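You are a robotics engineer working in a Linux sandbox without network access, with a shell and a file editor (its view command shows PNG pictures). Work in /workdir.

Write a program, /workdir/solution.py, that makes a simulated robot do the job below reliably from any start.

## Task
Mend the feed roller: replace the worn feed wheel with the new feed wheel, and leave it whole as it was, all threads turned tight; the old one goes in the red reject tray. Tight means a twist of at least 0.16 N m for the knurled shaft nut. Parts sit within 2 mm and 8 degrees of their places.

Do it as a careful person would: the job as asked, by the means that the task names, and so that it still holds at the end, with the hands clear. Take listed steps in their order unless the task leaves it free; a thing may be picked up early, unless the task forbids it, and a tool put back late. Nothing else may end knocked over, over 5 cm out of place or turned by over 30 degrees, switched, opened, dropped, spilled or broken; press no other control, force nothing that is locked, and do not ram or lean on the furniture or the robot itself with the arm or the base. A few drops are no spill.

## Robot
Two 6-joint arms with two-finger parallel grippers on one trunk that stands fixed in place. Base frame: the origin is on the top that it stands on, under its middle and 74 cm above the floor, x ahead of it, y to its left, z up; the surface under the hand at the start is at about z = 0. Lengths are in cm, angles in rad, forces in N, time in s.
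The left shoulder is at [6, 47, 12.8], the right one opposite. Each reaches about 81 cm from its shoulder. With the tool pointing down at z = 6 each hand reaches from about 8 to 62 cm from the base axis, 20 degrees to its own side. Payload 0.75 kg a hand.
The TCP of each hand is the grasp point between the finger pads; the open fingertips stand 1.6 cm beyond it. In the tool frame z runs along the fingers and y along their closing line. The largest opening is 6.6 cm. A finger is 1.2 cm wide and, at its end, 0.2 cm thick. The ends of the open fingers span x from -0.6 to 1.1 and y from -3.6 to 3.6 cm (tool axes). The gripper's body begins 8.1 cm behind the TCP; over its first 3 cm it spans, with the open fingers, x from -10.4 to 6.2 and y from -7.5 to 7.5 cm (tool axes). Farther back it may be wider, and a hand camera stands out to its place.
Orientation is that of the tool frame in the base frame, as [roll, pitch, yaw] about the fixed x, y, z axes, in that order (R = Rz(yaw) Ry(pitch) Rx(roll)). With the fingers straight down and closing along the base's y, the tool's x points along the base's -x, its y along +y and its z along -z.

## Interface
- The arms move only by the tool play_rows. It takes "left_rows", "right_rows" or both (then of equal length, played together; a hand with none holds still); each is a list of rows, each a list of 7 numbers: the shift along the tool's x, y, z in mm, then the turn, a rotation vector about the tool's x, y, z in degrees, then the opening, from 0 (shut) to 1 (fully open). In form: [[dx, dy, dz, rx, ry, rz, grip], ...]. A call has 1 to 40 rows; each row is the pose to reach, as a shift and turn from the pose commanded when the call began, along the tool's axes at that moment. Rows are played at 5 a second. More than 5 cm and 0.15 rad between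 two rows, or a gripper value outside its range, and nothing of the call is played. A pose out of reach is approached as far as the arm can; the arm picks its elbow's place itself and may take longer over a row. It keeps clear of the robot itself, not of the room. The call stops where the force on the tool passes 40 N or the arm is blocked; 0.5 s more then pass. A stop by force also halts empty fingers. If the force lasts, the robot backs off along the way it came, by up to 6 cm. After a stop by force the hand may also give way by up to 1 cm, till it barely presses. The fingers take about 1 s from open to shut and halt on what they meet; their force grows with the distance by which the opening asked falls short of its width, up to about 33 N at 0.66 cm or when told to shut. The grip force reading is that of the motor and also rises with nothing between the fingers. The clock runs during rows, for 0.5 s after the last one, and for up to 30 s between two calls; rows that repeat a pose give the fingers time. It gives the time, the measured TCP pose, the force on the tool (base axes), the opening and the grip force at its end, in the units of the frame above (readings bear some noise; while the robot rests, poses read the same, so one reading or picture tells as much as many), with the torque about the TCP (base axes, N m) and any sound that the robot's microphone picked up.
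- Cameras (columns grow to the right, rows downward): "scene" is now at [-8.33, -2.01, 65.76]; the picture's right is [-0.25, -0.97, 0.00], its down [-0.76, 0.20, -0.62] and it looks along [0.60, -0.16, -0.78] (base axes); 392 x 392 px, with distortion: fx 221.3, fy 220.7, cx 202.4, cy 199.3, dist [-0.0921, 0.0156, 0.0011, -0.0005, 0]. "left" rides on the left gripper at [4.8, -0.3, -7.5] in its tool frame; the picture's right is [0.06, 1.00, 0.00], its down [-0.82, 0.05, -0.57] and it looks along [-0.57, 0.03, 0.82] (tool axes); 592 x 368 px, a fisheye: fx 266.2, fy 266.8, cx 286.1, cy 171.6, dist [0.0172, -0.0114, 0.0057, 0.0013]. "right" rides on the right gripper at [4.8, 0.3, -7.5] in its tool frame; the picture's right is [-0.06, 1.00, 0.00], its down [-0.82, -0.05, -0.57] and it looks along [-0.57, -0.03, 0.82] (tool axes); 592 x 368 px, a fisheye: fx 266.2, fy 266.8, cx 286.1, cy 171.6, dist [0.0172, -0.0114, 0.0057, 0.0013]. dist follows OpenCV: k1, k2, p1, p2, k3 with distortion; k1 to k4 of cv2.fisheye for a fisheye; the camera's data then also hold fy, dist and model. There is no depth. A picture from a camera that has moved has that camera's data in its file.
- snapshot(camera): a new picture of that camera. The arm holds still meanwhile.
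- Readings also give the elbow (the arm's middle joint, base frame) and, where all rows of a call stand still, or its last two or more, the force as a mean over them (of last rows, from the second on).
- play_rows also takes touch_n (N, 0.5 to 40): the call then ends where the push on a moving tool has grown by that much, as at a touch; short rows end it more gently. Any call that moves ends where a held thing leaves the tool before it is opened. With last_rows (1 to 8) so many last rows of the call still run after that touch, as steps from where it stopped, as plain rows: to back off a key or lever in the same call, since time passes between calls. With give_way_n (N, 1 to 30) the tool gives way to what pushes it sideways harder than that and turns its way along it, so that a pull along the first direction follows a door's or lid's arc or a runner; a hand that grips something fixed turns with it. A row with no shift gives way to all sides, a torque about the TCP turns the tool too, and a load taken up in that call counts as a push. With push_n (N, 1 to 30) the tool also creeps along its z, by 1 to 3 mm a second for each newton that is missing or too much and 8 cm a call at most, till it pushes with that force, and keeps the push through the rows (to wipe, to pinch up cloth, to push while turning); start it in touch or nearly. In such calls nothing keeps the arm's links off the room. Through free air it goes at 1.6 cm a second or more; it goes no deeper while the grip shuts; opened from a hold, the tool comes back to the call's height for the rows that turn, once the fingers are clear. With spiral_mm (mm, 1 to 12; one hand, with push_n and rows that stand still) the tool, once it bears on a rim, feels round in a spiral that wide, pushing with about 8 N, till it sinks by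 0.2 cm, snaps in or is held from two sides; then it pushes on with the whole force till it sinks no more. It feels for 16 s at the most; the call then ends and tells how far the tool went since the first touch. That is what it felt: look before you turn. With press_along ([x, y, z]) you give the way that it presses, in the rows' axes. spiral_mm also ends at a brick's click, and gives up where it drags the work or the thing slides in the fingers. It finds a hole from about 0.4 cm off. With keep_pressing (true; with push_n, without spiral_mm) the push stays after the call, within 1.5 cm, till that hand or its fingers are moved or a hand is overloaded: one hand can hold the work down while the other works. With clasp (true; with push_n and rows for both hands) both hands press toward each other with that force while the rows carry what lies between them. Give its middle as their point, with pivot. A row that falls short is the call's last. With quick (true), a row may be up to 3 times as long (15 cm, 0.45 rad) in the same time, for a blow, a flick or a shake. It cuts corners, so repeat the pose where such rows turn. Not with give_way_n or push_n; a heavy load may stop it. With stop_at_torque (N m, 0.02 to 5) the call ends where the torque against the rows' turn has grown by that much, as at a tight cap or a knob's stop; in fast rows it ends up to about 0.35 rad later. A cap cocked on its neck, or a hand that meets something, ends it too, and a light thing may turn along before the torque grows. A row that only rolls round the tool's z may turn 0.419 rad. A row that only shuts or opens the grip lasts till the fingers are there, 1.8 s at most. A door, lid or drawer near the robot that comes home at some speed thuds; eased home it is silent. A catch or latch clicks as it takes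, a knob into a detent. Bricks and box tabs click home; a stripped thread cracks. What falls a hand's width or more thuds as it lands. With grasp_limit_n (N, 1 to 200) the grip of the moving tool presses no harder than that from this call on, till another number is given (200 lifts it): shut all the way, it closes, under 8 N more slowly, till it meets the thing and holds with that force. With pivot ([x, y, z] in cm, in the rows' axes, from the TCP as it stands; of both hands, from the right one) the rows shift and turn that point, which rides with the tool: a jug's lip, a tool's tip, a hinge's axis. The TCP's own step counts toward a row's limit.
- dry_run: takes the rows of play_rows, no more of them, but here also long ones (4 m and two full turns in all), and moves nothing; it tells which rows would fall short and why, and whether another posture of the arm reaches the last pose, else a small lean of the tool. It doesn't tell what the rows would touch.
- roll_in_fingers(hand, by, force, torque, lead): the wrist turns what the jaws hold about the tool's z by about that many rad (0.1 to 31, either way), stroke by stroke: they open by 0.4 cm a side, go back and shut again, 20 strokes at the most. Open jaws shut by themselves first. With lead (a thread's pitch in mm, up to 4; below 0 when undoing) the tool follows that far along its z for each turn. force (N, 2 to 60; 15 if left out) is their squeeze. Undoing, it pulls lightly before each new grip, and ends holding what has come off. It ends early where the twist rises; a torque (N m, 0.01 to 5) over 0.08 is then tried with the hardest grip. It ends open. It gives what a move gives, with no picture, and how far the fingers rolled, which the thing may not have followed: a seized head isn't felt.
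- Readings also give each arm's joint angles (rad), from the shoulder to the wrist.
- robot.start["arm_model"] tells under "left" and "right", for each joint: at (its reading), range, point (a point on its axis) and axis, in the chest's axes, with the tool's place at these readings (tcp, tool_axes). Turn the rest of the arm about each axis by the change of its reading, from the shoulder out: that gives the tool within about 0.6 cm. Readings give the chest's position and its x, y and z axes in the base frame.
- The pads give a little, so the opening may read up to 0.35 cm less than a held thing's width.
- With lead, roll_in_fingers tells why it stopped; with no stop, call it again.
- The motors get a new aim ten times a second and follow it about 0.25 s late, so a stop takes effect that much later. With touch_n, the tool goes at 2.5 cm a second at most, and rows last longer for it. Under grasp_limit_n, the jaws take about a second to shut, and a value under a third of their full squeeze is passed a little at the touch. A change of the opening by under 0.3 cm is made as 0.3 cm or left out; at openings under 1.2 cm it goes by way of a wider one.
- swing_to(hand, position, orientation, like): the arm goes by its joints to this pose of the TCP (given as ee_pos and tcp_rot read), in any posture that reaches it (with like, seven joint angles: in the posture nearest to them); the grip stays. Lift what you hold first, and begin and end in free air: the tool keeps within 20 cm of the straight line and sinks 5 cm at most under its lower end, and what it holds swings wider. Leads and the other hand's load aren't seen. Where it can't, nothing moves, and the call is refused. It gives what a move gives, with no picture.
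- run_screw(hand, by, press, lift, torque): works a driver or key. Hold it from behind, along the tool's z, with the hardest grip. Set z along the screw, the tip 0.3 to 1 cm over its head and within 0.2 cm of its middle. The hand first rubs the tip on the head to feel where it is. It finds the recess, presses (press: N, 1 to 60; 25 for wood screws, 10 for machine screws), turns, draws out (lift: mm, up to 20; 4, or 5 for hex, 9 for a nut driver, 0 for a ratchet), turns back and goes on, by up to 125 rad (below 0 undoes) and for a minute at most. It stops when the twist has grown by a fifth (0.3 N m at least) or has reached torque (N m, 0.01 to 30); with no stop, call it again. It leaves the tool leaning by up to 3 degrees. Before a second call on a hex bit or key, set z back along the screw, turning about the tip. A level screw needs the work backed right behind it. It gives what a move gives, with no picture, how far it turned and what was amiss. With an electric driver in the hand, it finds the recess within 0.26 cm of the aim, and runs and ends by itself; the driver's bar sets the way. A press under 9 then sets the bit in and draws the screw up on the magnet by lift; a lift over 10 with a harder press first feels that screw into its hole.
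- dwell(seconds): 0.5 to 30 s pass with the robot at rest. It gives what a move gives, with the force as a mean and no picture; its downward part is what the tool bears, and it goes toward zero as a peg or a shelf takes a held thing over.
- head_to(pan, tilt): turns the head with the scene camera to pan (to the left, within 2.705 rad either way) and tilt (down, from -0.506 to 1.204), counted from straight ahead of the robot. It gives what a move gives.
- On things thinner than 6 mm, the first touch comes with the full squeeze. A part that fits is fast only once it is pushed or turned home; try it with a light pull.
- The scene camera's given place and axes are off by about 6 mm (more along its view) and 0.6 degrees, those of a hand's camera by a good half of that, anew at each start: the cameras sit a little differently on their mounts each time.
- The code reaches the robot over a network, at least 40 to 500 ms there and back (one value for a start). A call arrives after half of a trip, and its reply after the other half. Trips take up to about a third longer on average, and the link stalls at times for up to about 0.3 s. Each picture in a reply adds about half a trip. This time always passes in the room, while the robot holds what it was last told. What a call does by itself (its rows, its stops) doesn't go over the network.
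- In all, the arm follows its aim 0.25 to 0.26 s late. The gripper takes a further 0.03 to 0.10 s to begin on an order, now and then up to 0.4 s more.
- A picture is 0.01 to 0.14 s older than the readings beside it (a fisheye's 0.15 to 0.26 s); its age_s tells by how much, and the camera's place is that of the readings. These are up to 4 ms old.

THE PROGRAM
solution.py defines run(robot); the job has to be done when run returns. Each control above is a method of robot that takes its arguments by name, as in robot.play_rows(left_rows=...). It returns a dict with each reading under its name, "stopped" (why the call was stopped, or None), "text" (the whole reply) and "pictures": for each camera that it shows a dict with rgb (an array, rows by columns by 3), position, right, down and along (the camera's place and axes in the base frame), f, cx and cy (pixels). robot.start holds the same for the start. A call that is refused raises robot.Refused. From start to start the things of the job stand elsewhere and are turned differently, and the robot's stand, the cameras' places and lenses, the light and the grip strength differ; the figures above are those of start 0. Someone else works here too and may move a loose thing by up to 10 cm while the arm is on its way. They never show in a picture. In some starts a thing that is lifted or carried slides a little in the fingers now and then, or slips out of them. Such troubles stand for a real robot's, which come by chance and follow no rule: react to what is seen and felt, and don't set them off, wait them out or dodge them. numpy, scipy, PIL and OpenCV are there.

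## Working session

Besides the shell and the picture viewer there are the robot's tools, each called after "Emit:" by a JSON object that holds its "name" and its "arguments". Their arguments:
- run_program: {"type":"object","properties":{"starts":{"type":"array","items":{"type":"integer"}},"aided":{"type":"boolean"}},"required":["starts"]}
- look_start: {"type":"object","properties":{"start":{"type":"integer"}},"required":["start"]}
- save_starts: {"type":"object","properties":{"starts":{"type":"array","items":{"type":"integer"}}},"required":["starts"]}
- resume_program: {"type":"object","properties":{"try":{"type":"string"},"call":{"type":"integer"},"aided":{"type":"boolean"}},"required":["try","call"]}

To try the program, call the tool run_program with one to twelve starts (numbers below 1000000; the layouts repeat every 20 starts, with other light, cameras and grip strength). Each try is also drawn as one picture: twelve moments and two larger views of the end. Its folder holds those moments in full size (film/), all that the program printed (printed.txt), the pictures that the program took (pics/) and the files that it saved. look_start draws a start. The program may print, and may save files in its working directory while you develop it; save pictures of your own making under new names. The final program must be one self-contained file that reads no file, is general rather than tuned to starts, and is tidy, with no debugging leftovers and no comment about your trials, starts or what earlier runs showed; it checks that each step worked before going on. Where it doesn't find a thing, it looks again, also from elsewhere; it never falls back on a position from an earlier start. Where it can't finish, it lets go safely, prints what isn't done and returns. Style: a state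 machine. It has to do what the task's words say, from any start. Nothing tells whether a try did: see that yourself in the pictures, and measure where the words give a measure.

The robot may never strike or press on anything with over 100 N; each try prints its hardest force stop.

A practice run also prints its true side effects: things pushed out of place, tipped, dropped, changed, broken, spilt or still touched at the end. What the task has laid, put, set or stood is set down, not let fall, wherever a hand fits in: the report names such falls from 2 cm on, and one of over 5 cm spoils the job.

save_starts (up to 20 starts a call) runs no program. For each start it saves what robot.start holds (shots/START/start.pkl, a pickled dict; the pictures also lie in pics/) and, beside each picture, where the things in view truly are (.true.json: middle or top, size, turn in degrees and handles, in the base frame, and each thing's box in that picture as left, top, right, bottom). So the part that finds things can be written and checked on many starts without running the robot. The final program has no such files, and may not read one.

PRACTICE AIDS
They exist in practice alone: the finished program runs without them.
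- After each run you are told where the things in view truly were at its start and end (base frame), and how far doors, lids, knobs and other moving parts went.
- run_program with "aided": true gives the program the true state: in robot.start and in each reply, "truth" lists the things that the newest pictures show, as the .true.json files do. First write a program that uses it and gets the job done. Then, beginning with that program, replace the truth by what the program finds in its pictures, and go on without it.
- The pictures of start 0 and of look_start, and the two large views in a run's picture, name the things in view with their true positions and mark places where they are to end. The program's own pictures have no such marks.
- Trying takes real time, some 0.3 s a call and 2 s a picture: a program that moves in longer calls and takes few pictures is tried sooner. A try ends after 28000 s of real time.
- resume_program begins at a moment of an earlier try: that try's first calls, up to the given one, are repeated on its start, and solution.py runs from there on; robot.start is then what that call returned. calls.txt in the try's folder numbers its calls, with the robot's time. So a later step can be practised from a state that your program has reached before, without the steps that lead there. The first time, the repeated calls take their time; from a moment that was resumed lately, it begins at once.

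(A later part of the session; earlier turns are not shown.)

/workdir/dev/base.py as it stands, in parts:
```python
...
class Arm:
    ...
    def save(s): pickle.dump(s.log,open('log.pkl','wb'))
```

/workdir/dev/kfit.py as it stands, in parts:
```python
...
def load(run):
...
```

View /tmp/a.png

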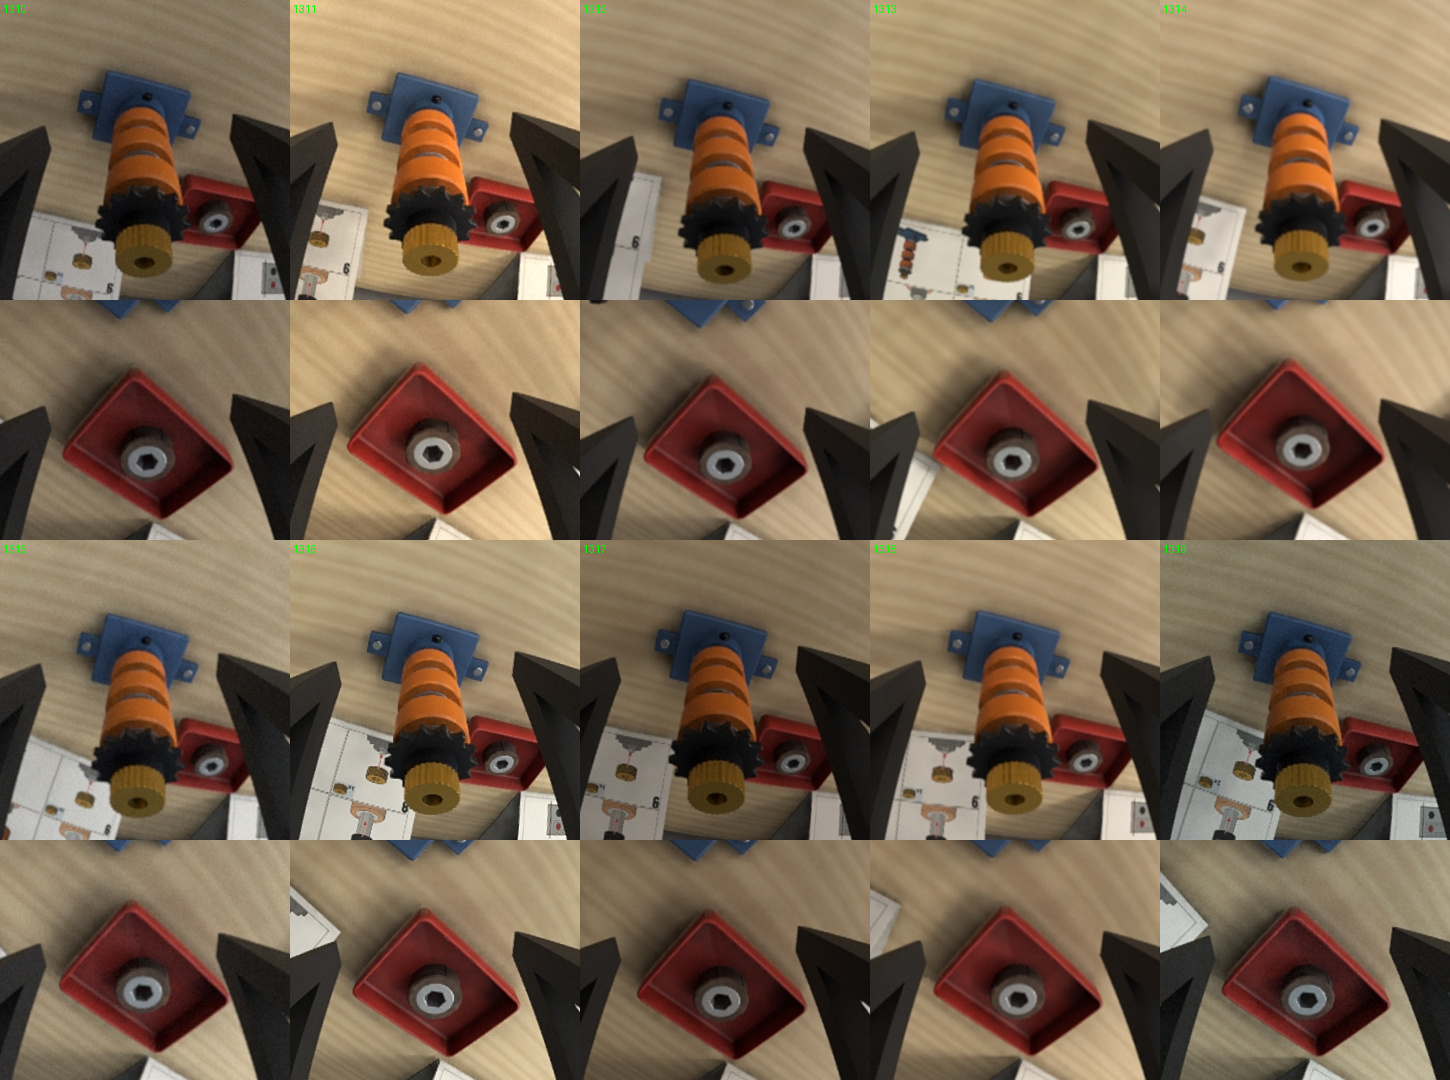

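```bash
cd /workdir; python - <<'E'
import glob,json,numpy as np
for s in (1311,1310,1312,1313,1315,1316):
    P=sorted(glob.glob(f'runs/045_start{s}/pics/*_right.json'))
    print(s,' '.join(f"{p.split('/')[-1][1:3]}:"+'%.0f,%.0f,%.0f'%tuple(json.load(open(p))['position']) for p in P[12:]))
E
```

```text
1311 51:37,-13,31 55:45,-34,18 11:25,-12,16 19:26,-12,16 31:21,-20,16 37:21,-20,16 47:34,-32,16 53:34,-32,16 64:24,-29,16 70:24,-29,16 81:18,-12,16 87:18,-12,16 99:43,-3,15 06:43,-4,15 11:45,-20,17 18:36,-16,30 31:28,-18,27 36:18,-12,16 43:35,-14,30 57:28,-18,28 63:24,-29,16 70:35,-14,31 83:28,-18,27 87:34,-32,16 94:35,-14,30 07:28,-18,27 11:22,-20,16 18:35,-13,30 29:28,-18,27 33:25,-12,16 39:44,-14,29 94:28,-18,28 98:41,-10,22
1310 50:38,-14,31 55:31,-33,18 14:27,-12,16 20:27,-12,16 33:28,-18,28 44:23,-18,16 52:23,-18,17 66:24,-29,16 72:24,-29,16 83:39,-30,16 90:39,-30,17 01:32,-35,16 08:32,-35,16 19:44,-4,15 27:44,-4,15 32:38,-21,17 40:36,-16,30 55:28,-18,27 58:32,-35,16 65:35,-14,30 78:28,-18,27 81:39,-29,16 88:35,-14,30 01:28,-18,28 05:24,-29,16 11:35,-14,30 23:28,-18,28 26:24,-18,16 34:35,-16,30 44:28,-18,28 47:33,-11,16 56:44,-14,29 14:28,-18,28 19:41,-11,22
1312 52:37,-14,32 57:28,-6,22 17:25,-15,16 25:25,-15,16 35:26,-29,16 42:26,-29,17 55:24,-23,16 61:25,-23,16 72:22,-7,16 78:22,-7,17 90:18,-17,16 97:18,-17,16 09:43,-4,15 16:43,-4,15 21:42,-7,16 29:35,-16,29 41:29,-18,27 45:18,-16,16 52:16,-23,19 56:16,-23,31 59:13,-15,19 63:18,-8,16 71:35,-14,30 82:29,-18,27 87:22,-7,16 93:36,-14,30 07:29,-18,27 10:24,-23,16 22:36,-14,29 34:29,-18,28 39:27,-30,16 45:35,-15,30 55:29,-18,27 60:26,-15,16 66:45,-15,29 28:29,-18,27 34:41,-11,22
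1313 51:38,-13,31 56:40,-13,26 20:26,-12,16 27:26,-12,16 36:37,-30,16 43:36,-30,16 54:25,-20,16 62:25,-20,16 70:25,-29,16 77:25,-29,16 85:19,-14,16 92:19,-14,16 07:50,-1,19 13:50,-1,19 19:41,-10,22 23:51,-14,18 31:34,-34,17 38:34,-34,18 42:35,-38,16 49:36,-18,30 60:28,-18,27 65:18,-14,16 71:35,-14,30 84:28,-18,27 88:25,-29,16 96:35,-14,30 08:28,-18,27 13:26,-21,16 23:35,-15,29 35:28,-18,27 39:36,-28,16 45:35,-13,30 55:28,-18,27 59:26,-11,16 67:44,-14,29 24:28,-18,27 27:41,-11,22
1315 58:38,-13,31 63:25,-15,18 18:22,-18,15 25:22,-18,16 39:21,-34,18 48:33,-33,15 55:33,-33,16 64:18,-26,16 71:18,-26,16 81:19,-10,15 89:19,-10,16 00:41,-3,15 08:41,-3,16 12:27,-9,16 20:35,-14,29 32:28,-18,27 36:19,-10,16 43:35,-15,29 56:28,-18,27 60:18,-26,16 66:35,-14,30 79:28,-18,27 82:32,-32,16 90:35,-14,30 00:28,-18,27 05:25,-30,16 14:31,-37,18 19:30,-31,16 25:37,-10,29 37:28,-18,27 40:23,-18,16 48:44,-13,29 06:28,-18,27 10:41,-11,22
1316 48:37,-13,31 53:18,-33,18 21:28,-18,27 24:28,-17,22 27:31,-20,31 31:28,-2,22 34:28,-27,39 38:27,-27,40 42:23,-28,19 54:28,-8,16 60:28,-8,16 72:22,-18,16 78:22,-18,16 90:31,-33,16 96:30,-33,16 08:21,-10,16 15:21,-11,16 24:50,-1,19 31:50,-1,19 35:22,-28,16 47:29,-35,19 50:28,-28,16 58:37,-18,30 71:32,-23,27 75:21,-10,16 84:35,-14,29 96:28,-18,27 01:30,-33,16 09:35,-14,30 23:37,-18,30 36:31,-23,27 40:23,-19,16 46:35,-15,29 57:28,-18,27 61:27,-7,16 68:35,-12,29 78:28,-18,27 81:11,-30,16 91:27,-9,16 98:27,-9,17 01:32,-10,16 10:44,-14,29 69:28,-18,27 73:40,-11,22
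```

```bash
cd /workdir; python - <<'E'
import glob
from PIL import Image, ImageDraw
sel={1310:[120,133,144,347],1312:[245,252,256,259,263],1313:[219,223,231,238,242,249],1315:[139,148,305,314,319],1316:[121,124,127,131,134,138,142,235,247,250,323,336,381,391,398,401]}
ims=[]
for s,ns in sel.items():
    have={int(f.split('/')[-1][:3]):f for f in glob.glob(f'runs/045_start{s}/pics/*_right.png')}
    for n in ns:
        im=Image.open(have[n]).convert('RGB').resize((296,184),Image.LANCZOS).point(lambda v:int(255*(v/255)**0.8)); ImageDraw.Draw(im).text((3,3),f'{s}:{n}',fill=(0,255,0)); ims.append(im)
M=Image.new('RGB',(296*6,184*6))
for k,im in enumerate(ims): M.paste(im,(k%6*296,k//6*184))
M.save('/tmp/a.png')
E
```

```text
(no output)
```

View /tmp/a.png

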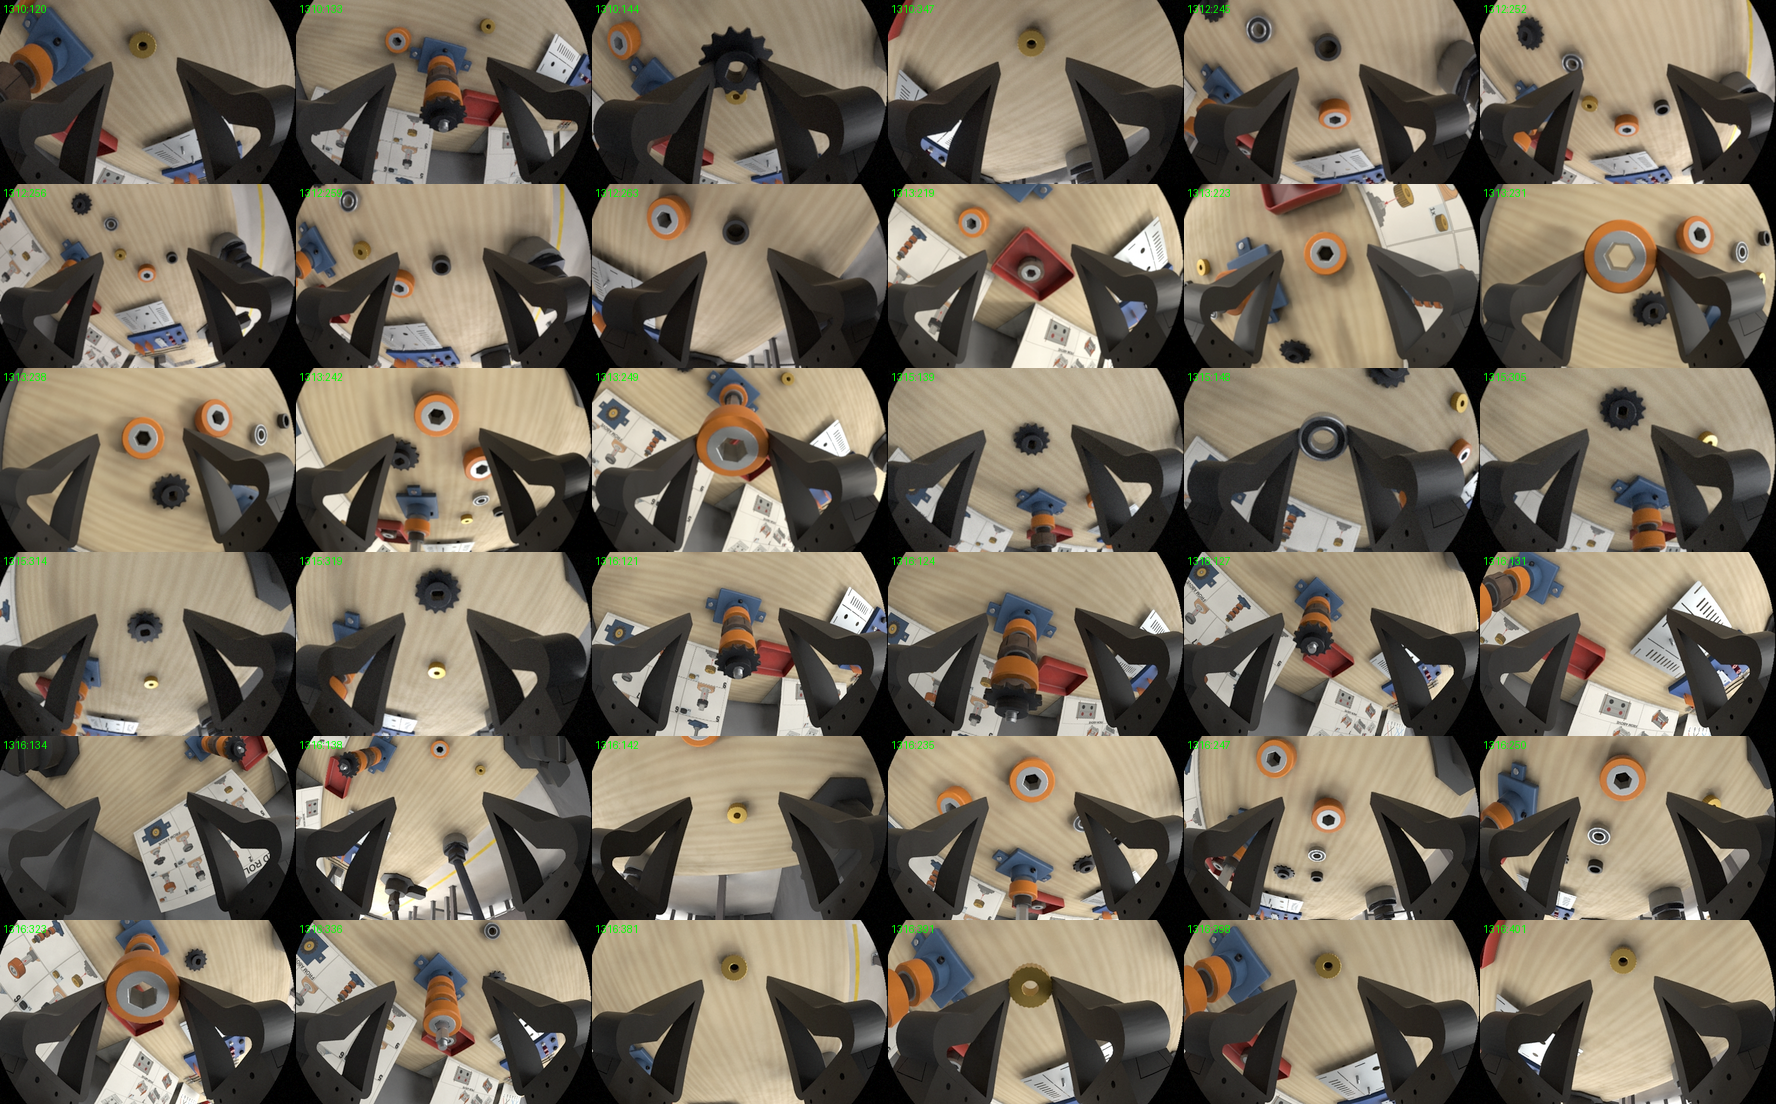

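```bash
cd /workdir; sed -n '112,121p;235,247p;305,336p' runs/045_start1316/calls.txt | awk '{printf "%s@%s:%s ",$1,$2,substr($4,1,4)}'; echo; sed -n '120,134p' runs/045_start1310/calls.txt | awk '{printf "%s@%s:%s ",$1,$2,substr($4,1,4)}'; echo; python - <<'E'
import glob
from PIL import Image, ImageDraw
sel={1316:[235,247,301,309,323,336]}
ims=[]
for s,ns in sel.items():
    have={int(f.split('/')[-1][:3]):f for f in glob.glob(f'runs/045_start{s}/pics/*_right.png')}
    for n in ns:
        im=Image.open(have[n]).convert('RGB').crop((100,0,480,300)).point(lambda v:int(255*(v/255)**0.8)); ImageDraw.Draw(im).text((3,3),f'{s}:{n}',fill=(0,255,0)); ims.append(im)
M=Image.new('RGB',(380*3,600))
for k,im in enumerate(ims): M.paste(im,(k%3*380,k//3*300))
M.save('/tmp/a.png')
E
```

```text
112@201.7:dwel 113@201.8:snap 114@205.8:play 115@206.8:dwel 116@207.9:dwel 117@207.9:snap 118@215.6:play 119@217.0:play 120@217.9:play 121@218.9:play 235@430.9:dwel 236@431.9:dwel 237@432.0:snap 238@435.3:play 239@436.2:play 240@437.6:play 241@438.8:play 242@443.4:play 243@444.5:dwel 244@445.5:dwel 245@445.6:snap 246@447.1:play 247@448.4:play 305@541.6:play 306@543.0:play 307@544.4:play 308@546.2:play 309@547.4:play 310@548.7:play 311@550.7:play 312@552.5:play 313@553.6:dwel 314@553.6:snap 315@557.5:play 316@558.6:dwel 317@559.6:dwel 318@559.7:snap 319@563.1:play 320@564.5:play 321@565.8:play 322@570.0:play 323@571.1:dwel 324@572.2:dwel 325@572.2:snap 326@573.9:play 327@575.5:play 328@576.9:play 329@578.3:play 330@579.5:play 331@581.0:play 332@583.4:play 333@584.5:dwel 334@584.5:snap 335@589.7:play 336@590.7:dwel 
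120@218.2:play 121@219.8:play 122@220.9:dwel 123@222.0:dwel 124@222.1:snap 125@226.2:play 126@228.2:play 127@229.2:play 128@230.3:play 129@231.3:play 130@232.3:play 131@233.7:play 132@236.3:play 133@240.7:play 134@241.8:dwel 
```

View /tmp/a.png

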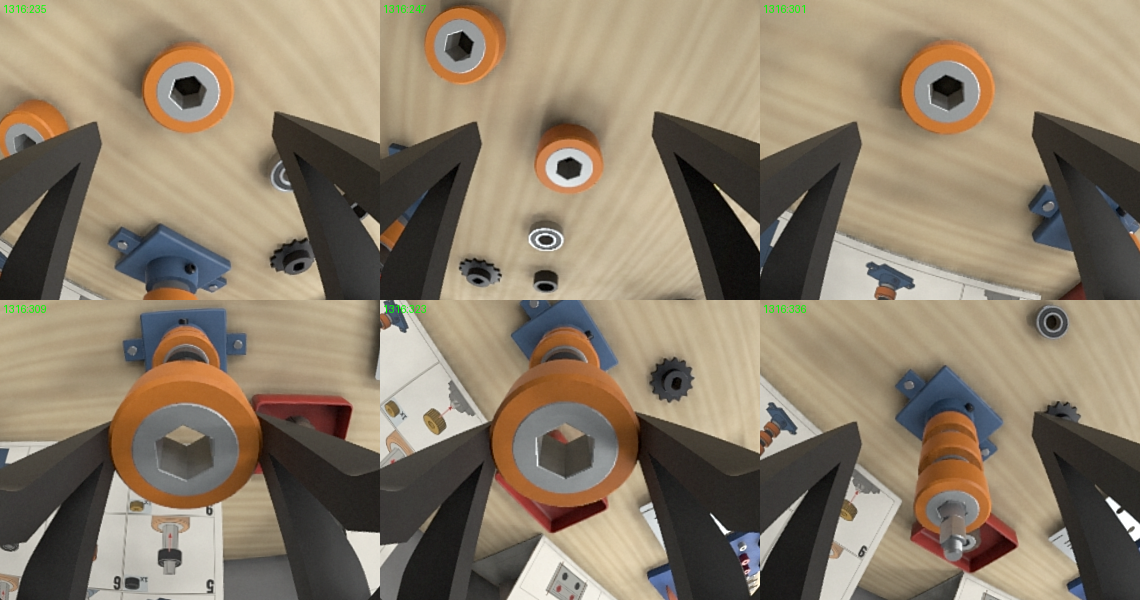

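```bash
cd /workdir; cat > dev/between.py <<'E'
import sys,glob
# calls between two pictures of a plain try
run=sys.argv[1]; C=[l.split() for l in open(f'/workdir/runs/{run}/calls.txt')]
S=[i for i,c in enumerate(C) if c[3]=='snapshot']; N=[int(f.split('/')[-1][:3]) for f in sorted(glob.glob(f'/workdir/runs/{run}/pics/*_right.png'))]
M=dict(zip(N[len(N)-len(S):],S))
for a,b in zip(sys.argv[2::2],sys.argv[3::2]):
    print(run,a,b,' '.join(f"{C[i][0]}{C[i][3][0]}{float(C[i][1])-float(C[i-1][1]):.1f}" for i in range(M[int(a)],M[int(b)]+1)))
E
python dev/between.py 045_start1316 235 247 309 323 323 336 53 121; python dev/between.py 045_start1310 120 133;  python dev/between.py 045_start1312 245 252; python dev/between.py 045_start1315 305 314
```

```text
045_start1316 235 247 200s0.0 201p3.3 202p1.4 203p1.2 204p1.7 205p1.4 206p1.1 207s0.8 208p4.2 209d1.1 210d1.1 211s0.0
045_start1316 309 323 269s0.1 270p1.5 271p1.3 272p1.4 273p1.8 274p1.4 275p3.0 276p3.0 277p1.8 278p2.7 279p3.2 280d1.1 281d1.0 282s0.1
045_start1316 323 336 282s0.1 283p1.5 284p1.4 285p1.4 286p1.7 287p1.4 288p1.8 289p1.2 290p2.2 291p1.7 292d1.1 293d1.1 294s0.0
045_start1316 53 121 43s0.1 44p7.0 45p1.6 46p1.0 47p1.4 48p4.0 49p1.3 50p3.2 51p0.8 52p0.9 53p1.0 54p1.4 55p4.1 56p1.1 57p3.2 58p0.8 59p1.4 60p3.9 61p1.2 62p3.2 63p0.8 64p0.9 65p1.0 66p1.4 67p4.0 68p1.3 69p3.2 70p0.8 71p1.4 72p4.0 73p1.3 74p3.2 75p0.8 76p0.9 77p1.0 78p1.0 79p1.1 80p1.3 81p4.0 82p1.4 83p1.0 84p1.1 85p3.2 86p0.8 87p1.4 88p4.1 89p1.4 90p1.2 91p0.8 92p2.6 93p1.1 94p0.9 95s0.8 96p6.0 97d1.0 98s0.1
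045_start1310 120 133 96s0.1 97p4.0 98p1.4 99p1.0 100p1.5 101p2.4 102p1.2 103p0.8 104s0.8 105p1.8 106d1.1 107s0.1
045_start1312 245 252 206s0.2 207p3.5 208p1.7 209p1.5 210p4.3 211d1.2 212d1.2 213s0.2
045_start1315 305 314 263s0.4 264p3.9 265p1.6 266p2.2 267p1.8 268p2.5 269s1.1 270p4.6 271d1.4 272s0.4
```

Emit:
{"name": "run_program", "arguments": {"starts": [1320,1321,1322,1323,1324,1325,1326,1327,1328,1329]}}

```text
start 1320: the program ran to its end; ended at 659 s after 371 calls; force stops 0; side effects: none; picture: runs/046_start1320/film.png
truly, at the start (base frame, cm): feed wheel middle [39.6, -14.5, 5.6], turned -90.0 degrees; wheel spacer middle [39.6, -14.5, 7.6], turned -90.0 degrees; feed wheel middle [31.3, -21.6, 1.2], turned 110.0 degrees; wheel spacer middle [39.6, -14.5, 11.6], turned -90.0 degrees; feed wheel middle [39.6, -14.5, 13.6], turned -90.0 degrees; ball bearing middle [39.6, -14.5, 15.4], turned -90.0 degrees; chain sprocket middle [39.6, -14.5, 16.8], turned -90.0 degrees; knurled shaft nut middle [39.6, -14.5, 18.3], turned -90.0 degrees; worn feed wheel middle [39.6, -14.5, 9.6], turned -90.0 degrees; rail thumb nut middle [28.6, 41.5, 2.7], turned -90.0 degrees; terminal rail middle [34.1, 39.0, 3.1], turned -90.0 degrees; rail thumb nut middle [28.6, 36.5, 2.7], turned -90.0 degrees; housing end plate middle [40.6, 39.0, 3.4], turned -90.0 degrees; cable grommet middle [23.9, 34.0, 2.7], turned -90.0 degrees; housing parts board middle [35.1, 39.0, 1.3], turned -90.0 degrees; rail spacer middle [28.6, 31.5, 2.4], turned -90.0 degrees
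truly, at the end (base frame, cm): feed wheel middle [39.6, -14.5, 5.6], turned -90.0 degrees; wheel spacer middle [39.6, -14.5, 7.6], turned -90.0 degrees; feed wheel middle [39.6, -14.5, 9.6], turned -90.0 degrees; wheel spacer middle [39.6, -14.5, 11.6], turned -90.0 degrees; feed wheel middle [39.6, -14.5, 13.6], turned -91.0 degrees; ball bearing middle [39.6, -14.5, 15.4], turned -90.0 degrees; chain sprocket middle [39.6, -14.5, 16.8], turned -90.0 degrees; knurled shaft nut middle [39.6, -14.5, 18.3], turned 69.0 degrees; worn feed wheel middle [50.9, -0.7, 1.6], turned -88.0 degrees; rail thumb nut middle [28.6, 41.5, 2.7], turned -90.0 degrees; terminal rail middle [34.1, 39.0, 3.1], turned -90.0 degrees; rail thumb nut middle [28.6, 36.5, 2.7], turned -90.0 degrees; housing end plate middle [40.6, 39.0, 3.4], turned -90.0 degrees; cable grommet middle [23.9, 34.0, 2.7], turned -90.0 degrees; housing parts board middle [35.1, 39.0, 1.3], turned -90.0 degrees; rail spacer middle [28.6, 31.5, 2.4], turned -90.0 degrees
truly, parts that move: housing front flange turns from 0 (shut) to 110 (open) degrees: -0 at the start, -0 to -0 on the way, -0 at the end; housing rear flange turns from 0 (shut) to 110 (open) degrees: -0 at the start, -0 to -0 on the way, -0 at the end
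The roller is mended.

start 1321: the program ran to its end; ended at 702 s after 365 calls; force stops 0; side effects: none; picture: runs/046_start1321/film.png
truly, at the start (base frame, cm): feed wheel middle [39.6, -14.5, 5.6], turned -90.0 degrees; wheel spacer middle [39.6, -14.5, 7.6], turned -90.0 degrees; feed wheel middle [29.0, -17.7, 1.2], turned 5.0 degrees; wheel spacer middle [39.6, -14.5, 11.6], turned -90.0 degrees; feed wheel middle [39.6, -14.5, 13.6], turned -90.0 degrees; ball bearing middle [39.6, -14.5, 15.4], turned -90.0 degrees; chain sprocket middle [39.6, -14.5, 16.8], turned -90.0 degrees; knurled shaft nut middle [39.6, -14.5, 18.3], turned -90.0 degrees; worn feed wheel middle [39.6, -14.5, 9.6], turned -90.0 degrees; red reject tray top [50.6, -0.5, 0.4], turned -90.0 degrees; rail thumb nut middle [28.6, 41.5, 2.7], turned -90.0 degrees; terminal rail middle [34.1, 39.0, 3.1], turned -90.0 degrees; rail thumb nut middle [28.6, 36.5, 2.7], turned -90.0 degrees; housing end plate middle [40.6, 39.0, 3.4], turned -90.0 degrees; cable grommet middle [23.9, 34.0, 2.7], turned -90.0 degrees; housing parts board middle [35.1, 39.0, 1.3], turned -90.0 degrees
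truly, at the end (base frame, cm): feed wheel middle [39.6, -14.5, 5.6], turned -90.0 degrees; wheel spacer middle [39.6, -14.5, 7.6], turned -90.0 degrees; feed wheel middle [39.6, -14.5, 9.6], turned -150.0 degrees; wheel spacer middle [39.6, -14.5, 11.6], turned -90.0 degrees; feed wheel middle [39.6, -14.5, 13.6], turned -92.0 degrees; ball bearing middle [39.6, -14.5, 15.4], turned -90.0 degrees; chain sprocket middle [39.6, -14.5, 16.8], turned -90.0 degrees; knurled shaft nut middle [39.6, -14.5, 18.3], turned 6.0 degrees; worn feed wheel middle [50.7, -0.7, 1.6], turned -90.0 degrees; red reject tray top [50.6, -0.4, 0.4], turned -90.0 degrees; rail thumb nut middle [28.6, 41.5, 2.7], turned -90.0 degrees; terminal rail middle [34.1, 39.0, 3.1], turned -90.0 degrees; rail thumb nut middle [28.6, 36.5, 2.7], turned -90.0 degrees; housing end plate middle [40.6, 39.0, 3.4], turned -90.0 degrees; cable grommet middle [23.9, 34.0, 2.7], turned -90.0 degrees; housing parts board middle [35.1, 39.0, 1.3], turned -90.0 degrees
truly, parts that move: housing front flange turns from 0 (shut) to 110 (open) degrees: -0 at the start, -0 to -0 on the way, -0 at the end; housing rear flange turns from 0 (shut) to 110 (open) degrees: -0 at the start, -0 to -0 on the way, -0 at the end
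The roller is mended.

start 1322: the program ran to its end; ended at 730 s after 394 calls; force stops 0; side effects: none; picture: runs/046_start1322/film.png
truly, at the start (base frame, cm): feed wheel middle [34.6, -19.5, 5.6], turned -90.0 degrees; wheel spacer middle [34.6, -19.5, 7.6], turned -90.0 degrees; feed wheel middle [33.3, -31.4, 1.2], turned -47.0 degrees; wheel spacer middle [34.6, -19.5, 11.6], turned -90.0 degrees; feed wheel middle [34.6, -19.5, 13.6], turned -90.0 degrees; chain sprocket middle [34.6, -19.5, 16.8], turned -90.0 degrees; knurled shaft nut middle [34.6, -19.5, 18.3], turned -90.0 degrees; worn feed wheel middle [34.6, -19.5, 9.6], turned -90.0 degrees; red reject tray top [45.6, -5.5, 0.4], turned -90.0 degrees; housing end plate middle [35.6, 34.0, 3.4], turned -90.0 degrees; rail thumb nut middle [23.6, 36.5, 2.7], turned -90.0 degrees; terminal rail middle [29.1, 34.0, 3.1], turned -90.0 degrees; housing end plate middle [41.1, 34.0, 3.4], turned -90.0 degrees; rail thumb nut middle [23.6, 31.5, 2.7], turned -90.0 degrees; housing parts board middle [30.1, 34.0, 1.3], turned -90.0 degrees; cable grommet middle [18.9, 29.0, 2.7], turned -90.0 degrees
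truly, at the end (base frame, cm): feed wheel middle [34.6, -19.5, 5.6], turned -90.0 degrees; wheel spacer middle [34.6, -19.5, 7.6], turned -90.0 degrees; feed wheel middle [34.6, -19.5, 9.6], turned 89.0 degrees; wheel spacer middle [34.6, -19.4, 11.6], turned -94.0 degrees; feed wheel middle [34.6, -19.5, 13.6], turned -90.0 degrees; chain sprocket middle [34.6, -19.5, 16.8], turned 90.0 degrees; knurled shaft nut middle [34.6, -19.5, 18.3], turned 11.0 degrees; worn feed wheel middle [45.5, -5.6, 1.6], turned -107.0 degrees; red reject tray top [45.6, -5.5, 0.4], turned -90.0 degrees; housing end plate middle [35.6, 34.0, 3.4], turned -90.0 degrees; rail thumb nut middle [23.6, 36.5, 2.7], turned -90.0 degrees; terminal rail middle [29.1, 34.0, 3.1], turned -90.0 degrees; housing end plate middle [41.1, 34.0, 3.4], turned -90.0 degrees; rail thumb nut middle [23.6, 31.5, 2.7], turned -90.0 degrees; housing parts board middle [30.1, 34.0, 1.3], turned -90.0 degrees; cable grommet middle [18.9, 29.0, 2.7], turned -90.0 degrees
truly, parts that move: housing rear flange turns from 0 (shut) to 110 (open) degrees: -0 at the start, -0 to -0 on the way, -0 at the end; housing front flange turns from 0 (shut) to 110 (open) degrees: -0 at the start, -0 to -0 on the way, -0 at the end
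The roller is mended.

start 1323: the program ran to its end; ended at 691 s after 354 calls; force stops 0; side effects: none; picture: runs/046_start1323/film.png
truly, at the start (base frame, cm): feed wheel middle [39.6, -14.5, 5.6], turned -90.0 degrees; wheel spacer middle [39.6, -14.5, 7.6], turned -90.0 degrees; feed wheel middle [49.0, -21.0, 1.2], turned 57.0 degrees; wheel spacer middle [39.6, -14.5, 11.6], turned -90.0 degrees; feed wheel middle [39.6, -14.5, 13.6], turned -90.0 degrees; chain sprocket middle [39.6, -14.5, 16.8], turned -90.0 degrees; knurled shaft nut middle [39.6, -14.5, 18.3], turned -90.0 degrees; worn feed wheel middle [39.6, -14.5, 9.6], turned -90.0 degrees; red reject tray top [50.6, -0.5, 0.4], turned -90.0 degrees; rail thumb nut middle [28.6, 41.5, 2.7], turned -90.0 degrees; terminal rail middle [34.1, 39.0, 3.1], turned -90.0 degrees; rail thumb nut middle [28.6, 36.5, 2.7], turned -90.0 degrees; housing end plate middle [40.6, 39.0, 3.4], turned -90.0 degrees; cable grommet middle [23.9, 34.0, 2.7], turned -90.0 degrees; housing parts board middle [35.1, 39.0, 1.3], turned -90.0 degrees; housing end plate middle [46.1, 39.0, 3.4], turned -90.0 degrees
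truly, at the end (base frame, cm): feed wheel middle [39.6, -14.5, 5.6], turned -90.0 degrees; wheel spacer middle [39.6, -14.5, 7.6], turned -90.0 degrees; feed wheel middle [39.6, -14.5, 9.6], turned 150.0 degrees; wheel spacer middle [39.5, -14.5, 11.6], turned -91.0 degrees; feed wheel middle [39.6, -14.5, 13.6], turned -91.0 degrees; chain sprocket middle [39.6, -14.5, 16.8], turned -90.0 degrees; knurled shaft nut middle [39.6, -14.5, 18.3], turned 101.0 degrees; worn feed wheel middle [50.9, -0.7, 1.6], turned -89.0 degrees; red reject tray top [50.6, -0.5, 0.4], turned -90.0 degrees; rail thumb nut middle [28.6, 41.5, 2.7], turned -90.0 degrees; terminal rail middle [34.1, 39.0, 3.1], turned -90.0 degrees; rail thumb nut middle [28.6, 36.5, 2.7], turned -90.0 degrees; housing end plate middle [40.6, 39.0, 3.4], turned -90.0 degrees; cable grommet middle [23.9, 34.0, 2.7], turned -90.0 degrees; housing parts board middle [35.1, 39.0, 1.3], turned -90.0 degrees; housing end plate middle [46.1, 39.0, 3.4], turned -90.0 degrees
truly, parts that move: housing front flange turns from 0 (shut) to 110 (open) degrees: -0 at the start, -0 to -0 on the way, -0 at the end; housing rear flange turns from 0 (shut) to 110 (open) degrees: -0 at the start, -0 to -0 on the way, -0 at the end
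The roller is mended.

start 1324: the program ran to its end; ended at 720 s after 364 calls; force stops 0; side effects: none; picture: runs/046_start1324/film.png
truly, at the start (base frame, cm): feed wheel middle [39.6, -14.5, 5.6], turned -90.0 degrees; wheel spacer middle [39.6, -14.5, 7.6], turned -90.0 degrees; feed wheel middle [48.7, -19.9, 1.2], turned -42.0 degrees; wheel spacer middle [39.6, -14.5, 11.6], turned -90.0 degrees; feed wheel middle [39.6, -14.5, 13.6], turned -90.0 degrees; ball bearing middle [39.6, -14.5, 15.4], turned -90.0 degrees; chain sprocket middle [39.6, -14.5, 16.8], turned -90.0 degrees; knurled shaft nut middle [39.6, -14.5, 18.3], turned -90.0 degrees; worn feed wheel middle [39.6, -14.5, 9.6], turned -90.0 degrees; red reject tray top [50.6, -0.5, 0.4], turned -90.0 degrees; rail thumb nut middle [28.6, 41.5, 2.7], turned -90.0 degrees; terminal rail middle [34.1, 39.0, 3.1], turned -90.0 degrees; rail thumb nut middle [28.6, 36.5, 2.7], turned -90.0 degrees; housing end plate middle [40.6, 39.0, 3.4], turned -90.0 degrees; cable grommet middle [23.9, 34.0, 2.7], turned -90.0 degrees; housing parts board middle [35.1, 39.0, 1.3], turned -90.0 degrees
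truly, at the end (base frame, cm): feed wheel middle [39.6, -14.5, 5.6], turned -90.0 degrees; wheel spacer middle [39.6, -14.5, 7.6], turned -90.0 degrees; feed wheel middle [39.6, -14.5, 9.6], turned -91.0 degrees; wheel spacer middle [39.6, -14.5, 11.6], turned -89.0 degrees; feed wheel middle [39.6, -14.5, 13.6], turned -91.0 degrees; ball bearing middle [39.6, -14.5, 15.4], turned -99.0 degrees; chain sprocket middle [39.6, -14.5, 16.8], turned -90.0 degrees; knurled shaft nut middle [39.6, -14.5, 18.3], turned 75.0 degrees; worn feed wheel middle [50.7, -0.5, 1.6], turned -69.0 degrees; red reject tray top [50.6, -0.5, 0.4], turned -90.0 degrees; rail thumb nut middle [28.6, 41.5, 2.7], turned -90.0 degrees; terminal rail middle [34.1, 39.0, 3.1], turned -90.0 degrees; rail thumb nut middle [28.6, 36.5, 2.7], turned -90.0 degrees; housing end plate middle [40.6, 39.0, 3.4], turned -90.0 degrees; cable grommet middle [23.9, 34.0, 2.7], turned -90.0 degrees; housing parts board middle [35.1, 39.0, 1.3], turned -90.0 degrees
truly, parts that move: housing front flange turns from 0 (shut) to 110 (open) degrees: -0 at the start, -0 to -0 on the way, -0 at the end; housing rear flange turns from 0 (shut) to 110 (open) degrees: -0 at the start, -0 to -0 on the way, -0 at the end
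The roller is mended.

start 1325: the program ran to its end; ended at 702 s after 383 calls; force stops 0; side effects: none; picture: runs/046_start1325/film.png
truly, at the start (base frame, cm): feed wheel middle [39.6, -14.5, 5.6], turned -90.0 degrees; wheel spacer middle [39.6, -14.5, 7.6], turned -90.0 degrees; feed wheel middle [28.1, -10.8, 1.2], turned 155.0 degrees; wheel spacer middle [39.6, -14.5, 11.6], turned -90.0 degrees; feed wheel middle [39.6, -14.5, 13.6], turned -90.0 degrees; chain sprocket middle [39.6, -14.5, 16.8], turned -90.0 degrees; knurled shaft nut middle [39.6, -14.5, 18.3], turned -90.0 degrees; worn feed wheel middle [39.6, -14.5, 9.6], turned -90.0 degrees; red reject tray top [50.6, -0.5, 0.4], turned -90.0 degrees; rail thumb nut middle [28.6, 41.5, 2.7], turned -90.0 degrees; terminal rail middle [34.1, 39.0, 3.1], turned -90.0 degrees; rail thumb nut middle [28.6, 36.5, 2.7], turned -90.0 degrees; housing end plate middle [40.6, 39.0, 3.4], turned -90.0 degrees; housing parts board middle [35.1, 39.0, 1.3], turned -90.0 degrees; cable grommet middle [23.9, 34.0, 2.7], turned -90.0 degrees; housing end plate middle [46.1, 39.0, 3.4], turned -90.0 degrees
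truly, at the end (base frame, cm): feed wheel middle [39.6, -14.5, 5.6], turned -90.0 degrees; wheel spacer middle [39.6, -14.5, 7.6], turned -90.0 degrees; feed wheel middle [39.6, -14.5, 9.6], turned 90.0 degrees; wheel spacer middle [39.5, -14.5, 11.6], turned -90.0 degrees; feed wheel middle [39.6, -14.5, 13.6], turned -91.0 degrees; chain sprocket middle [39.6, -14.5, 16.8], turned -90.0 degrees; knurled shaft nut middle [39.6, -14.5, 18.3], turned -82.0 degrees; worn feed wheel middle [51.0, -0.6, 1.6], turned 94.0 degrees; red reject tray top [50.6, -0.5, 0.4], turned -90.0 degrees; rail thumb nut middle [28.6, 41.5, 2.7], turned -90.0 degrees; terminal rail middle [34.1, 39.0, 3.1], turned -90.0 degrees; rail thumb nut middle [28.6, 36.5, 2.7], turned -90.0 degrees; housing end plate middle [40.6, 39.0, 3.4], turned -90.0 degrees; cable grommet middle [23.9, 34.0, 2.7], turned -90.0 degrees; housing parts board middle [35.1, 39.0, 1.3], turned -90.0 degrees; housing end plate middle [46.1, 39.0, 3.4], turned -90.0 degrees
truly, parts that move: housing front flange turns from 0 (shut) to 110 (open) degrees: -0 at the start, -0 to -0 on the way, -0 at the end; housing rear flange turns from 0 (shut) to 110 (open) degrees: -0 at the start, -0 to -0 on the way, -0 at the end
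The roller is mended.

start 1326: the program ran to its end; ended at 674 s after 354 calls; force stops 0; side effects: none; picture: runs/046_start1326/film.png
truly, at the start (base frame, cm): feed wheel middle [39.6, -14.5, 5.6], turned -90.0 degrees; wheel spacer middle [39.6, -14.5, 7.6], turned -90.0 degrees; feed wheel middle [34.6, -3.1, 1.2], turned 138.0 degrees; wheel spacer middle [39.6, -14.5, 11.6], turned -90.0 degrees; feed wheel middle [39.6, -14.5, 13.6], turned -90.0 degrees; ball bearing middle [39.6, -14.5, 15.4], turned -90.0 degrees; chain sprocket middle [39.6, -14.5, 16.8], turned -90.0 degrees; knurled shaft nut middle [39.6, -14.5, 18.3], turned -90.0 degrees; worn feed wheel middle [39.6, -14.5, 9.6], turned -90.0 degrees; red reject tray top [42.2, -29.9, 0.4], turned -166.0 degrees; rail thumb nut middle [28.6, 41.5, 2.7], turned -90.0 degrees; terminal rail middle [34.1, 39.0, 3.1], turned -90.0 degrees; housing end plate middle [40.6, 39.0, 3.4], turned -90.0 degrees; rail thumb nut middle [28.6, 36.5, 2.7], turned -90.0 degrees; housing parts board middle [35.1, 39.0, 1.3], turned -90.0 degrees; cable grommet middle [23.9, 34.0, 2.7], turned -90.0 degrees
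truly, at the end (base frame, cm): feed wheel middle [39.6, -14.5, 5.6], turned -90.0 degrees; wheel spacer middle [39.6, -14.5, 7.6], turned -90.0 degrees; feed wheel middle [39.6, -14.5, 9.6], turned 150.0 degrees; wheel spacer middle [39.6, -14.5, 11.6], turned -90.0 degrees; feed wheel middle [39.6, -14.5, 13.6], turned -91.0 degrees; ball bearing middle [39.6, -14.5, 15.4], turned -90.0 degrees; chain sprocket middle [39.6, -14.5, 16.8], turned -90.0 degrees; knurled shaft nut middle [39.6, -14.5, 18.3], turned 65.0 degrees; worn feed wheel middle [42.2, -29.9, 1.6], turned -9.0 degrees; red reject tray top [42.2, -29.9, 0.4], turned -166.0 degrees; rail thumb nut middle [28.6, 41.5, 2.7], turned -90.0 degrees; terminal rail middle [34.1, 39.0, 3.1], turned -90.0 degrees; rail thumb nut middle [28.6, 36.5, 2.7], turned -90.0 degrees; housing end plate middle [40.6, 39.0, 3.4], turned -90.0 degrees; cable grommet middle [23.9, 34.0, 2.7], turned -90.0 degrees; housing parts board middle [35.1, 39.0, 1.3], turned -90.0 degrees
truly, parts that move: housing front flange turns from 0 (shut) to 110 (open) degrees: -0 at the start, -0 to -0 on the way, -0 at the end; housing rear flange turns from 0 (shut) to 110 (open) degrees: -0 at the start, -0 to -0 on the way, -0 at the end
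The roller is mended.

start 1327: the program ran to its end; ended at 2007 s after 1077 calls; force stops 0; side effects: none; picture: runs/046_start1327/film.png
truly, at the start (base frame, cm): feed wheel middle [39.6, -14.5, 5.6], turned -90.0 degrees; wheel spacer middle [39.6, -14.5, 7.6], turned -90.0 degrees; feed wheel middle [25.4, -8.9, 1.2], turned -48.0 degrees; wheel spacer middle [39.6, -14.5, 11.6], turned -90.0 degrees; feed wheel middle [39.6, -14.5, 13.6], turned -90.0 degrees; ball bearing middle [39.6, -14.5, 15.4], turned -90.0 degrees; chain sprocket middle [39.6, -14.5, 16.8], turned -90.0 degrees; knurled shaft nut middle [39.6, -14.5, 18.3], turned -90.0 degrees; worn feed wheel middle [39.6, -14.5, 9.6], turned -90.0 degrees; rail thumb nut middle [28.6, 41.5, 2.7], turned -90.0 degrees; terminal rail middle [34.1, 39.0, 3.1], turned -90.0 degrees; rail thumb nut middle [28.6, 36.5, 2.7], turned -90.0 degrees; housing end plate middle [40.6, 39.0, 3.4], turned -90.0 degrees; cable grommet middle [23.9, 34.0, 2.7], turned -90.0 degrees; housing parts board middle [35.1, 39.0, 1.3], turned -90.0 degrees; housing end plate middle [46.1, 39.0, 3.4], turned -90.0 degrees
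truly, at the end (base frame, cm): feed wheel middle [39.6, -14.5, 5.6], turned -90.0 degrees; wheel spacer middle [39.6, -14.5, 7.6], turned -90.0 degrees; feed wheel middle [25.4, -8.9, 1.2], turned -48.0 degrees; wheel spacer middle [39.6, -14.5, 11.6], turned -90.0 degrees; feed wheel middle [39.6, -14.5, 13.6], turned -90.0 degrees; ball bearing middle [39.6, -14.5, 15.4], turned -90.0 degrees; chain sprocket middle [39.6, -14.5, 16.8], turned -90.0 degrees; knurled shaft nut middle [39.6, -14.5, 19.0], turned -48.0 degrees; worn feed wheel middle [39.6, -14.5, 9.6], turned -90.0 degrees; rail thumb nut middle [28.6, 41.5, 2.7], turned -90.0 degrees; terminal rail middle [34.1, 39.0, 3.1], turned -90.0 degrees; rail thumb nut middle [28.6, 36.5, 2.7], turned -90.0 degrees; housing end plate middle [40.6, 39.0, 3.4], turned -90.0 degrees; cable grommet middle [23.9, 34.0, 2.7], turned -90.0 degrees; housing parts board middle [35.1, 39.0, 1.3], turned -90.0 degrees; housing end plate middle [46.1, 39.0, 3.4], turned -90.0 degrees
truly, parts that move: housing front flange turns from 0 (shut) to 110 (open) degrees: -0 at the start, -0 to -0 on the way, -0 at the end; housing rear flange turns from 0 (shut) to 110 (open) degrees: -0 at the start, -0 to -0 on the way, -0 at the end
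Not done: the feed wheel is not home on the shaft; the nut is not home on the shaft; the worn wheel is not in the reject tray. Last setback: the nut was not found.

start 1328: the program ran to its end; ended at 636 s after 343 calls; force stops 0; side effects: none; picture: runs/046_start1328/film.png
truly, at the start (base frame, cm): feed wheel middle [39.6, -14.5, 5.6], turned -90.0 degrees; wheel spacer middle [39.6, -14.5, 7.6], turned -90.0 degrees; feed wheel middle [43.1, -3.5, 1.2], turned 111.0 degrees; wheel spacer middle [39.6, -14.5, 11.6], turned -90.0 degrees; feed wheel middle [39.6, -14.5, 13.6], turned -90.0 degrees; ball bearing middle [39.6, -14.5, 15.4], turned -90.0 degrees; chain sprocket middle [39.6, -14.5, 16.8], turned -90.0 degrees; knurled shaft nut middle [39.6, -14.5, 18.3], turned -90.0 degrees; worn feed wheel middle [39.6, -14.5, 9.6], turned -90.0 degrees; red reject tray top [44.9, -28.3, 0.4], turned -63.0 degrees; rail thumb nut middle [28.6, 41.5, 2.7], turned -90.0 degrees; terminal rail middle [34.1, 39.0, 3.1], turned -90.0 degrees; housing end plate middle [40.6, 39.0, 3.4], turned -90.0 degrees; rail thumb nut middle [28.6, 36.5, 2.7], turned -90.0 degrees; cable grommet middle [23.9, 34.0, 2.7], turned -90.0 degrees; housing parts board middle [35.1, 39.0, 1.3], turned -90.0 degrees
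truly, at the end (base frame, cm): feed wheel middle [39.6, -14.5, 5.6], turned -90.0 degrees; wheel spacer middle [39.6, -14.5, 7.6], turned -91.0 degrees; feed wheel middle [39.6, -14.5, 9.6], turned 90.0 degrees; wheel spacer middle [39.5, -14.5, 11.6], turned -93.0 degrees; feed wheel middle [39.6, -14.5, 13.6], turned -90.0 degrees; ball bearing middle [39.6, -14.5, 15.4], turned -91.0 degrees; chain sprocket middle [39.6, -14.5, 16.8], turned -90.0 degrees; knurled shaft nut middle [39.6, -14.5, 18.3], turned 59.0 degrees; worn feed wheel middle [44.9, -28.3, 1.6], turned 132.0 degrees; red reject tray top [44.9, -28.3, 0.4], turned -63.0 degrees; rail thumb nut middle [28.6, 41.5, 2.7], turned -90.0 degrees; terminal rail middle [34.1, 39.0, 3.1], turned -90.0 degrees; housing end plate middle [40.6, 39.0, 3.4], turned -90.0 degrees; rail thumb nut middle [28.6, 36.5, 2.7], turned -90.0 degrees; cable grommet middle [23.9, 34.0, 2.7], turned -90.0 degrees; housing parts board middle [35.1, 39.0, 1.3], turned -90.0 degrees
truly, parts that move: housing front flange turns from 0 (shut) to 110 (open) degrees: -0 at the start, -0 to -0 on the way, -0 at the end; housing rear flange turns from 0 (shut) to 110 (open) degrees: -0 at the start, -0 to -0 on the way, -0 at the end
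The roller is mended.

start 1329: the program ran to its end; ended at 773 s after 421 calls; force stops 0; side effects: none; picture: runs/046_start1329/film.png
truly, at the start (base frame, cm): feed wheel middle [34.6, -19.5, 5.6], turned -90.0 degrees; wheel spacer middle [34.6, -19.5, 7.6], turned -90.0 degrees; feed wheel middle [17.1, -36.1, 1.2], turned -115.0 degrees; wheel spacer middle [34.6, -19.5, 11.6], turned -90.0 degrees; feed wheel middle [34.6, -19.5, 13.6], turned -90.0 degrees; ball bearing middle [34.6, -19.5, 15.4], turned -90.0 degrees; chain sprocket middle [34.6, -19.5, 16.8], turned -90.0 degrees; knurled shaft nut middle [34.6, -19.5, 18.3], turned -90.0 degrees; worn feed wheel middle [34.6, -19.5, 9.6], turned -90.0 degrees; red reject tray top [45.6, -5.5, 0.4], turned -90.0 degrees; housing end plate middle [35.6, 34.0, 3.4], turned -90.0 degrees; rail thumb nut middle [23.6, 36.5, 2.7], turned -90.0 degrees; terminal rail middle [29.1, 34.0, 3.1], turned -90.0 degrees; housing end plate middle [41.1, 34.0, 3.4], turned -90.0 degrees; housing parts board middle [30.1, 34.0, 1.3], turned -90.0 degrees; rail thumb nut middle [23.6, 31.5, 2.7], turned -90.0 degrees
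truly, at the end (base frame, cm): feed wheel middle [34.6, -19.5, 5.6], turned -90.0 degrees; wheel spacer middle [34.6, -19.5, 7.6], turned -90.0 degrees; feed wheel middle [34.6, -19.5, 9.6], turned 90.0 degrees; wheel spacer middle [34.6, -19.5, 11.6], turned -90.0 degrees; feed wheel middle [34.6, -19.5, 13.6], turned -90.0 degrees; ball bearing middle [34.6, -19.5, 15.4], turned -91.0 degrees; chain sprocket middle [34.6, -19.5, 16.8], turned -90.0 degrees; knurled shaft nut middle [34.6, -19.5, 18.3], turned 70.0 degrees; worn feed wheel middle [45.5, -5.7, 1.6], turned 92.0 degrees; red reject tray top [45.6, -5.5, 0.4], turned -90.0 degrees; housing end plate middle [35.6, 34.0, 3.4], turned -90.0 degrees; rail thumb nut middle [23.6, 36.5, 2.7], turned -90.0 degrees; terminal rail middle [29.1, 34.0, 3.1], turned -90.0 degrees; housing end plate middle [41.1, 34.0, 3.4], turned -90.0 degrees; rail thumb nut middle [23.6, 31.5, 2.7], turned -90.0 degrees; housing parts board middle [30.1, 34.0, 1.3], turned -90.0 degrees
truly, parts that move: housing rear flange turns from 0 (shut) to 110 (open) degrees: -0 at the start, -0 to -0 on the way, -0 at the end; housing front flange turns from 0 (shut) to 110 (open) degrees: -0 at the start, -0 to -0 on the way, -0 at the end
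The roller is mended.
```

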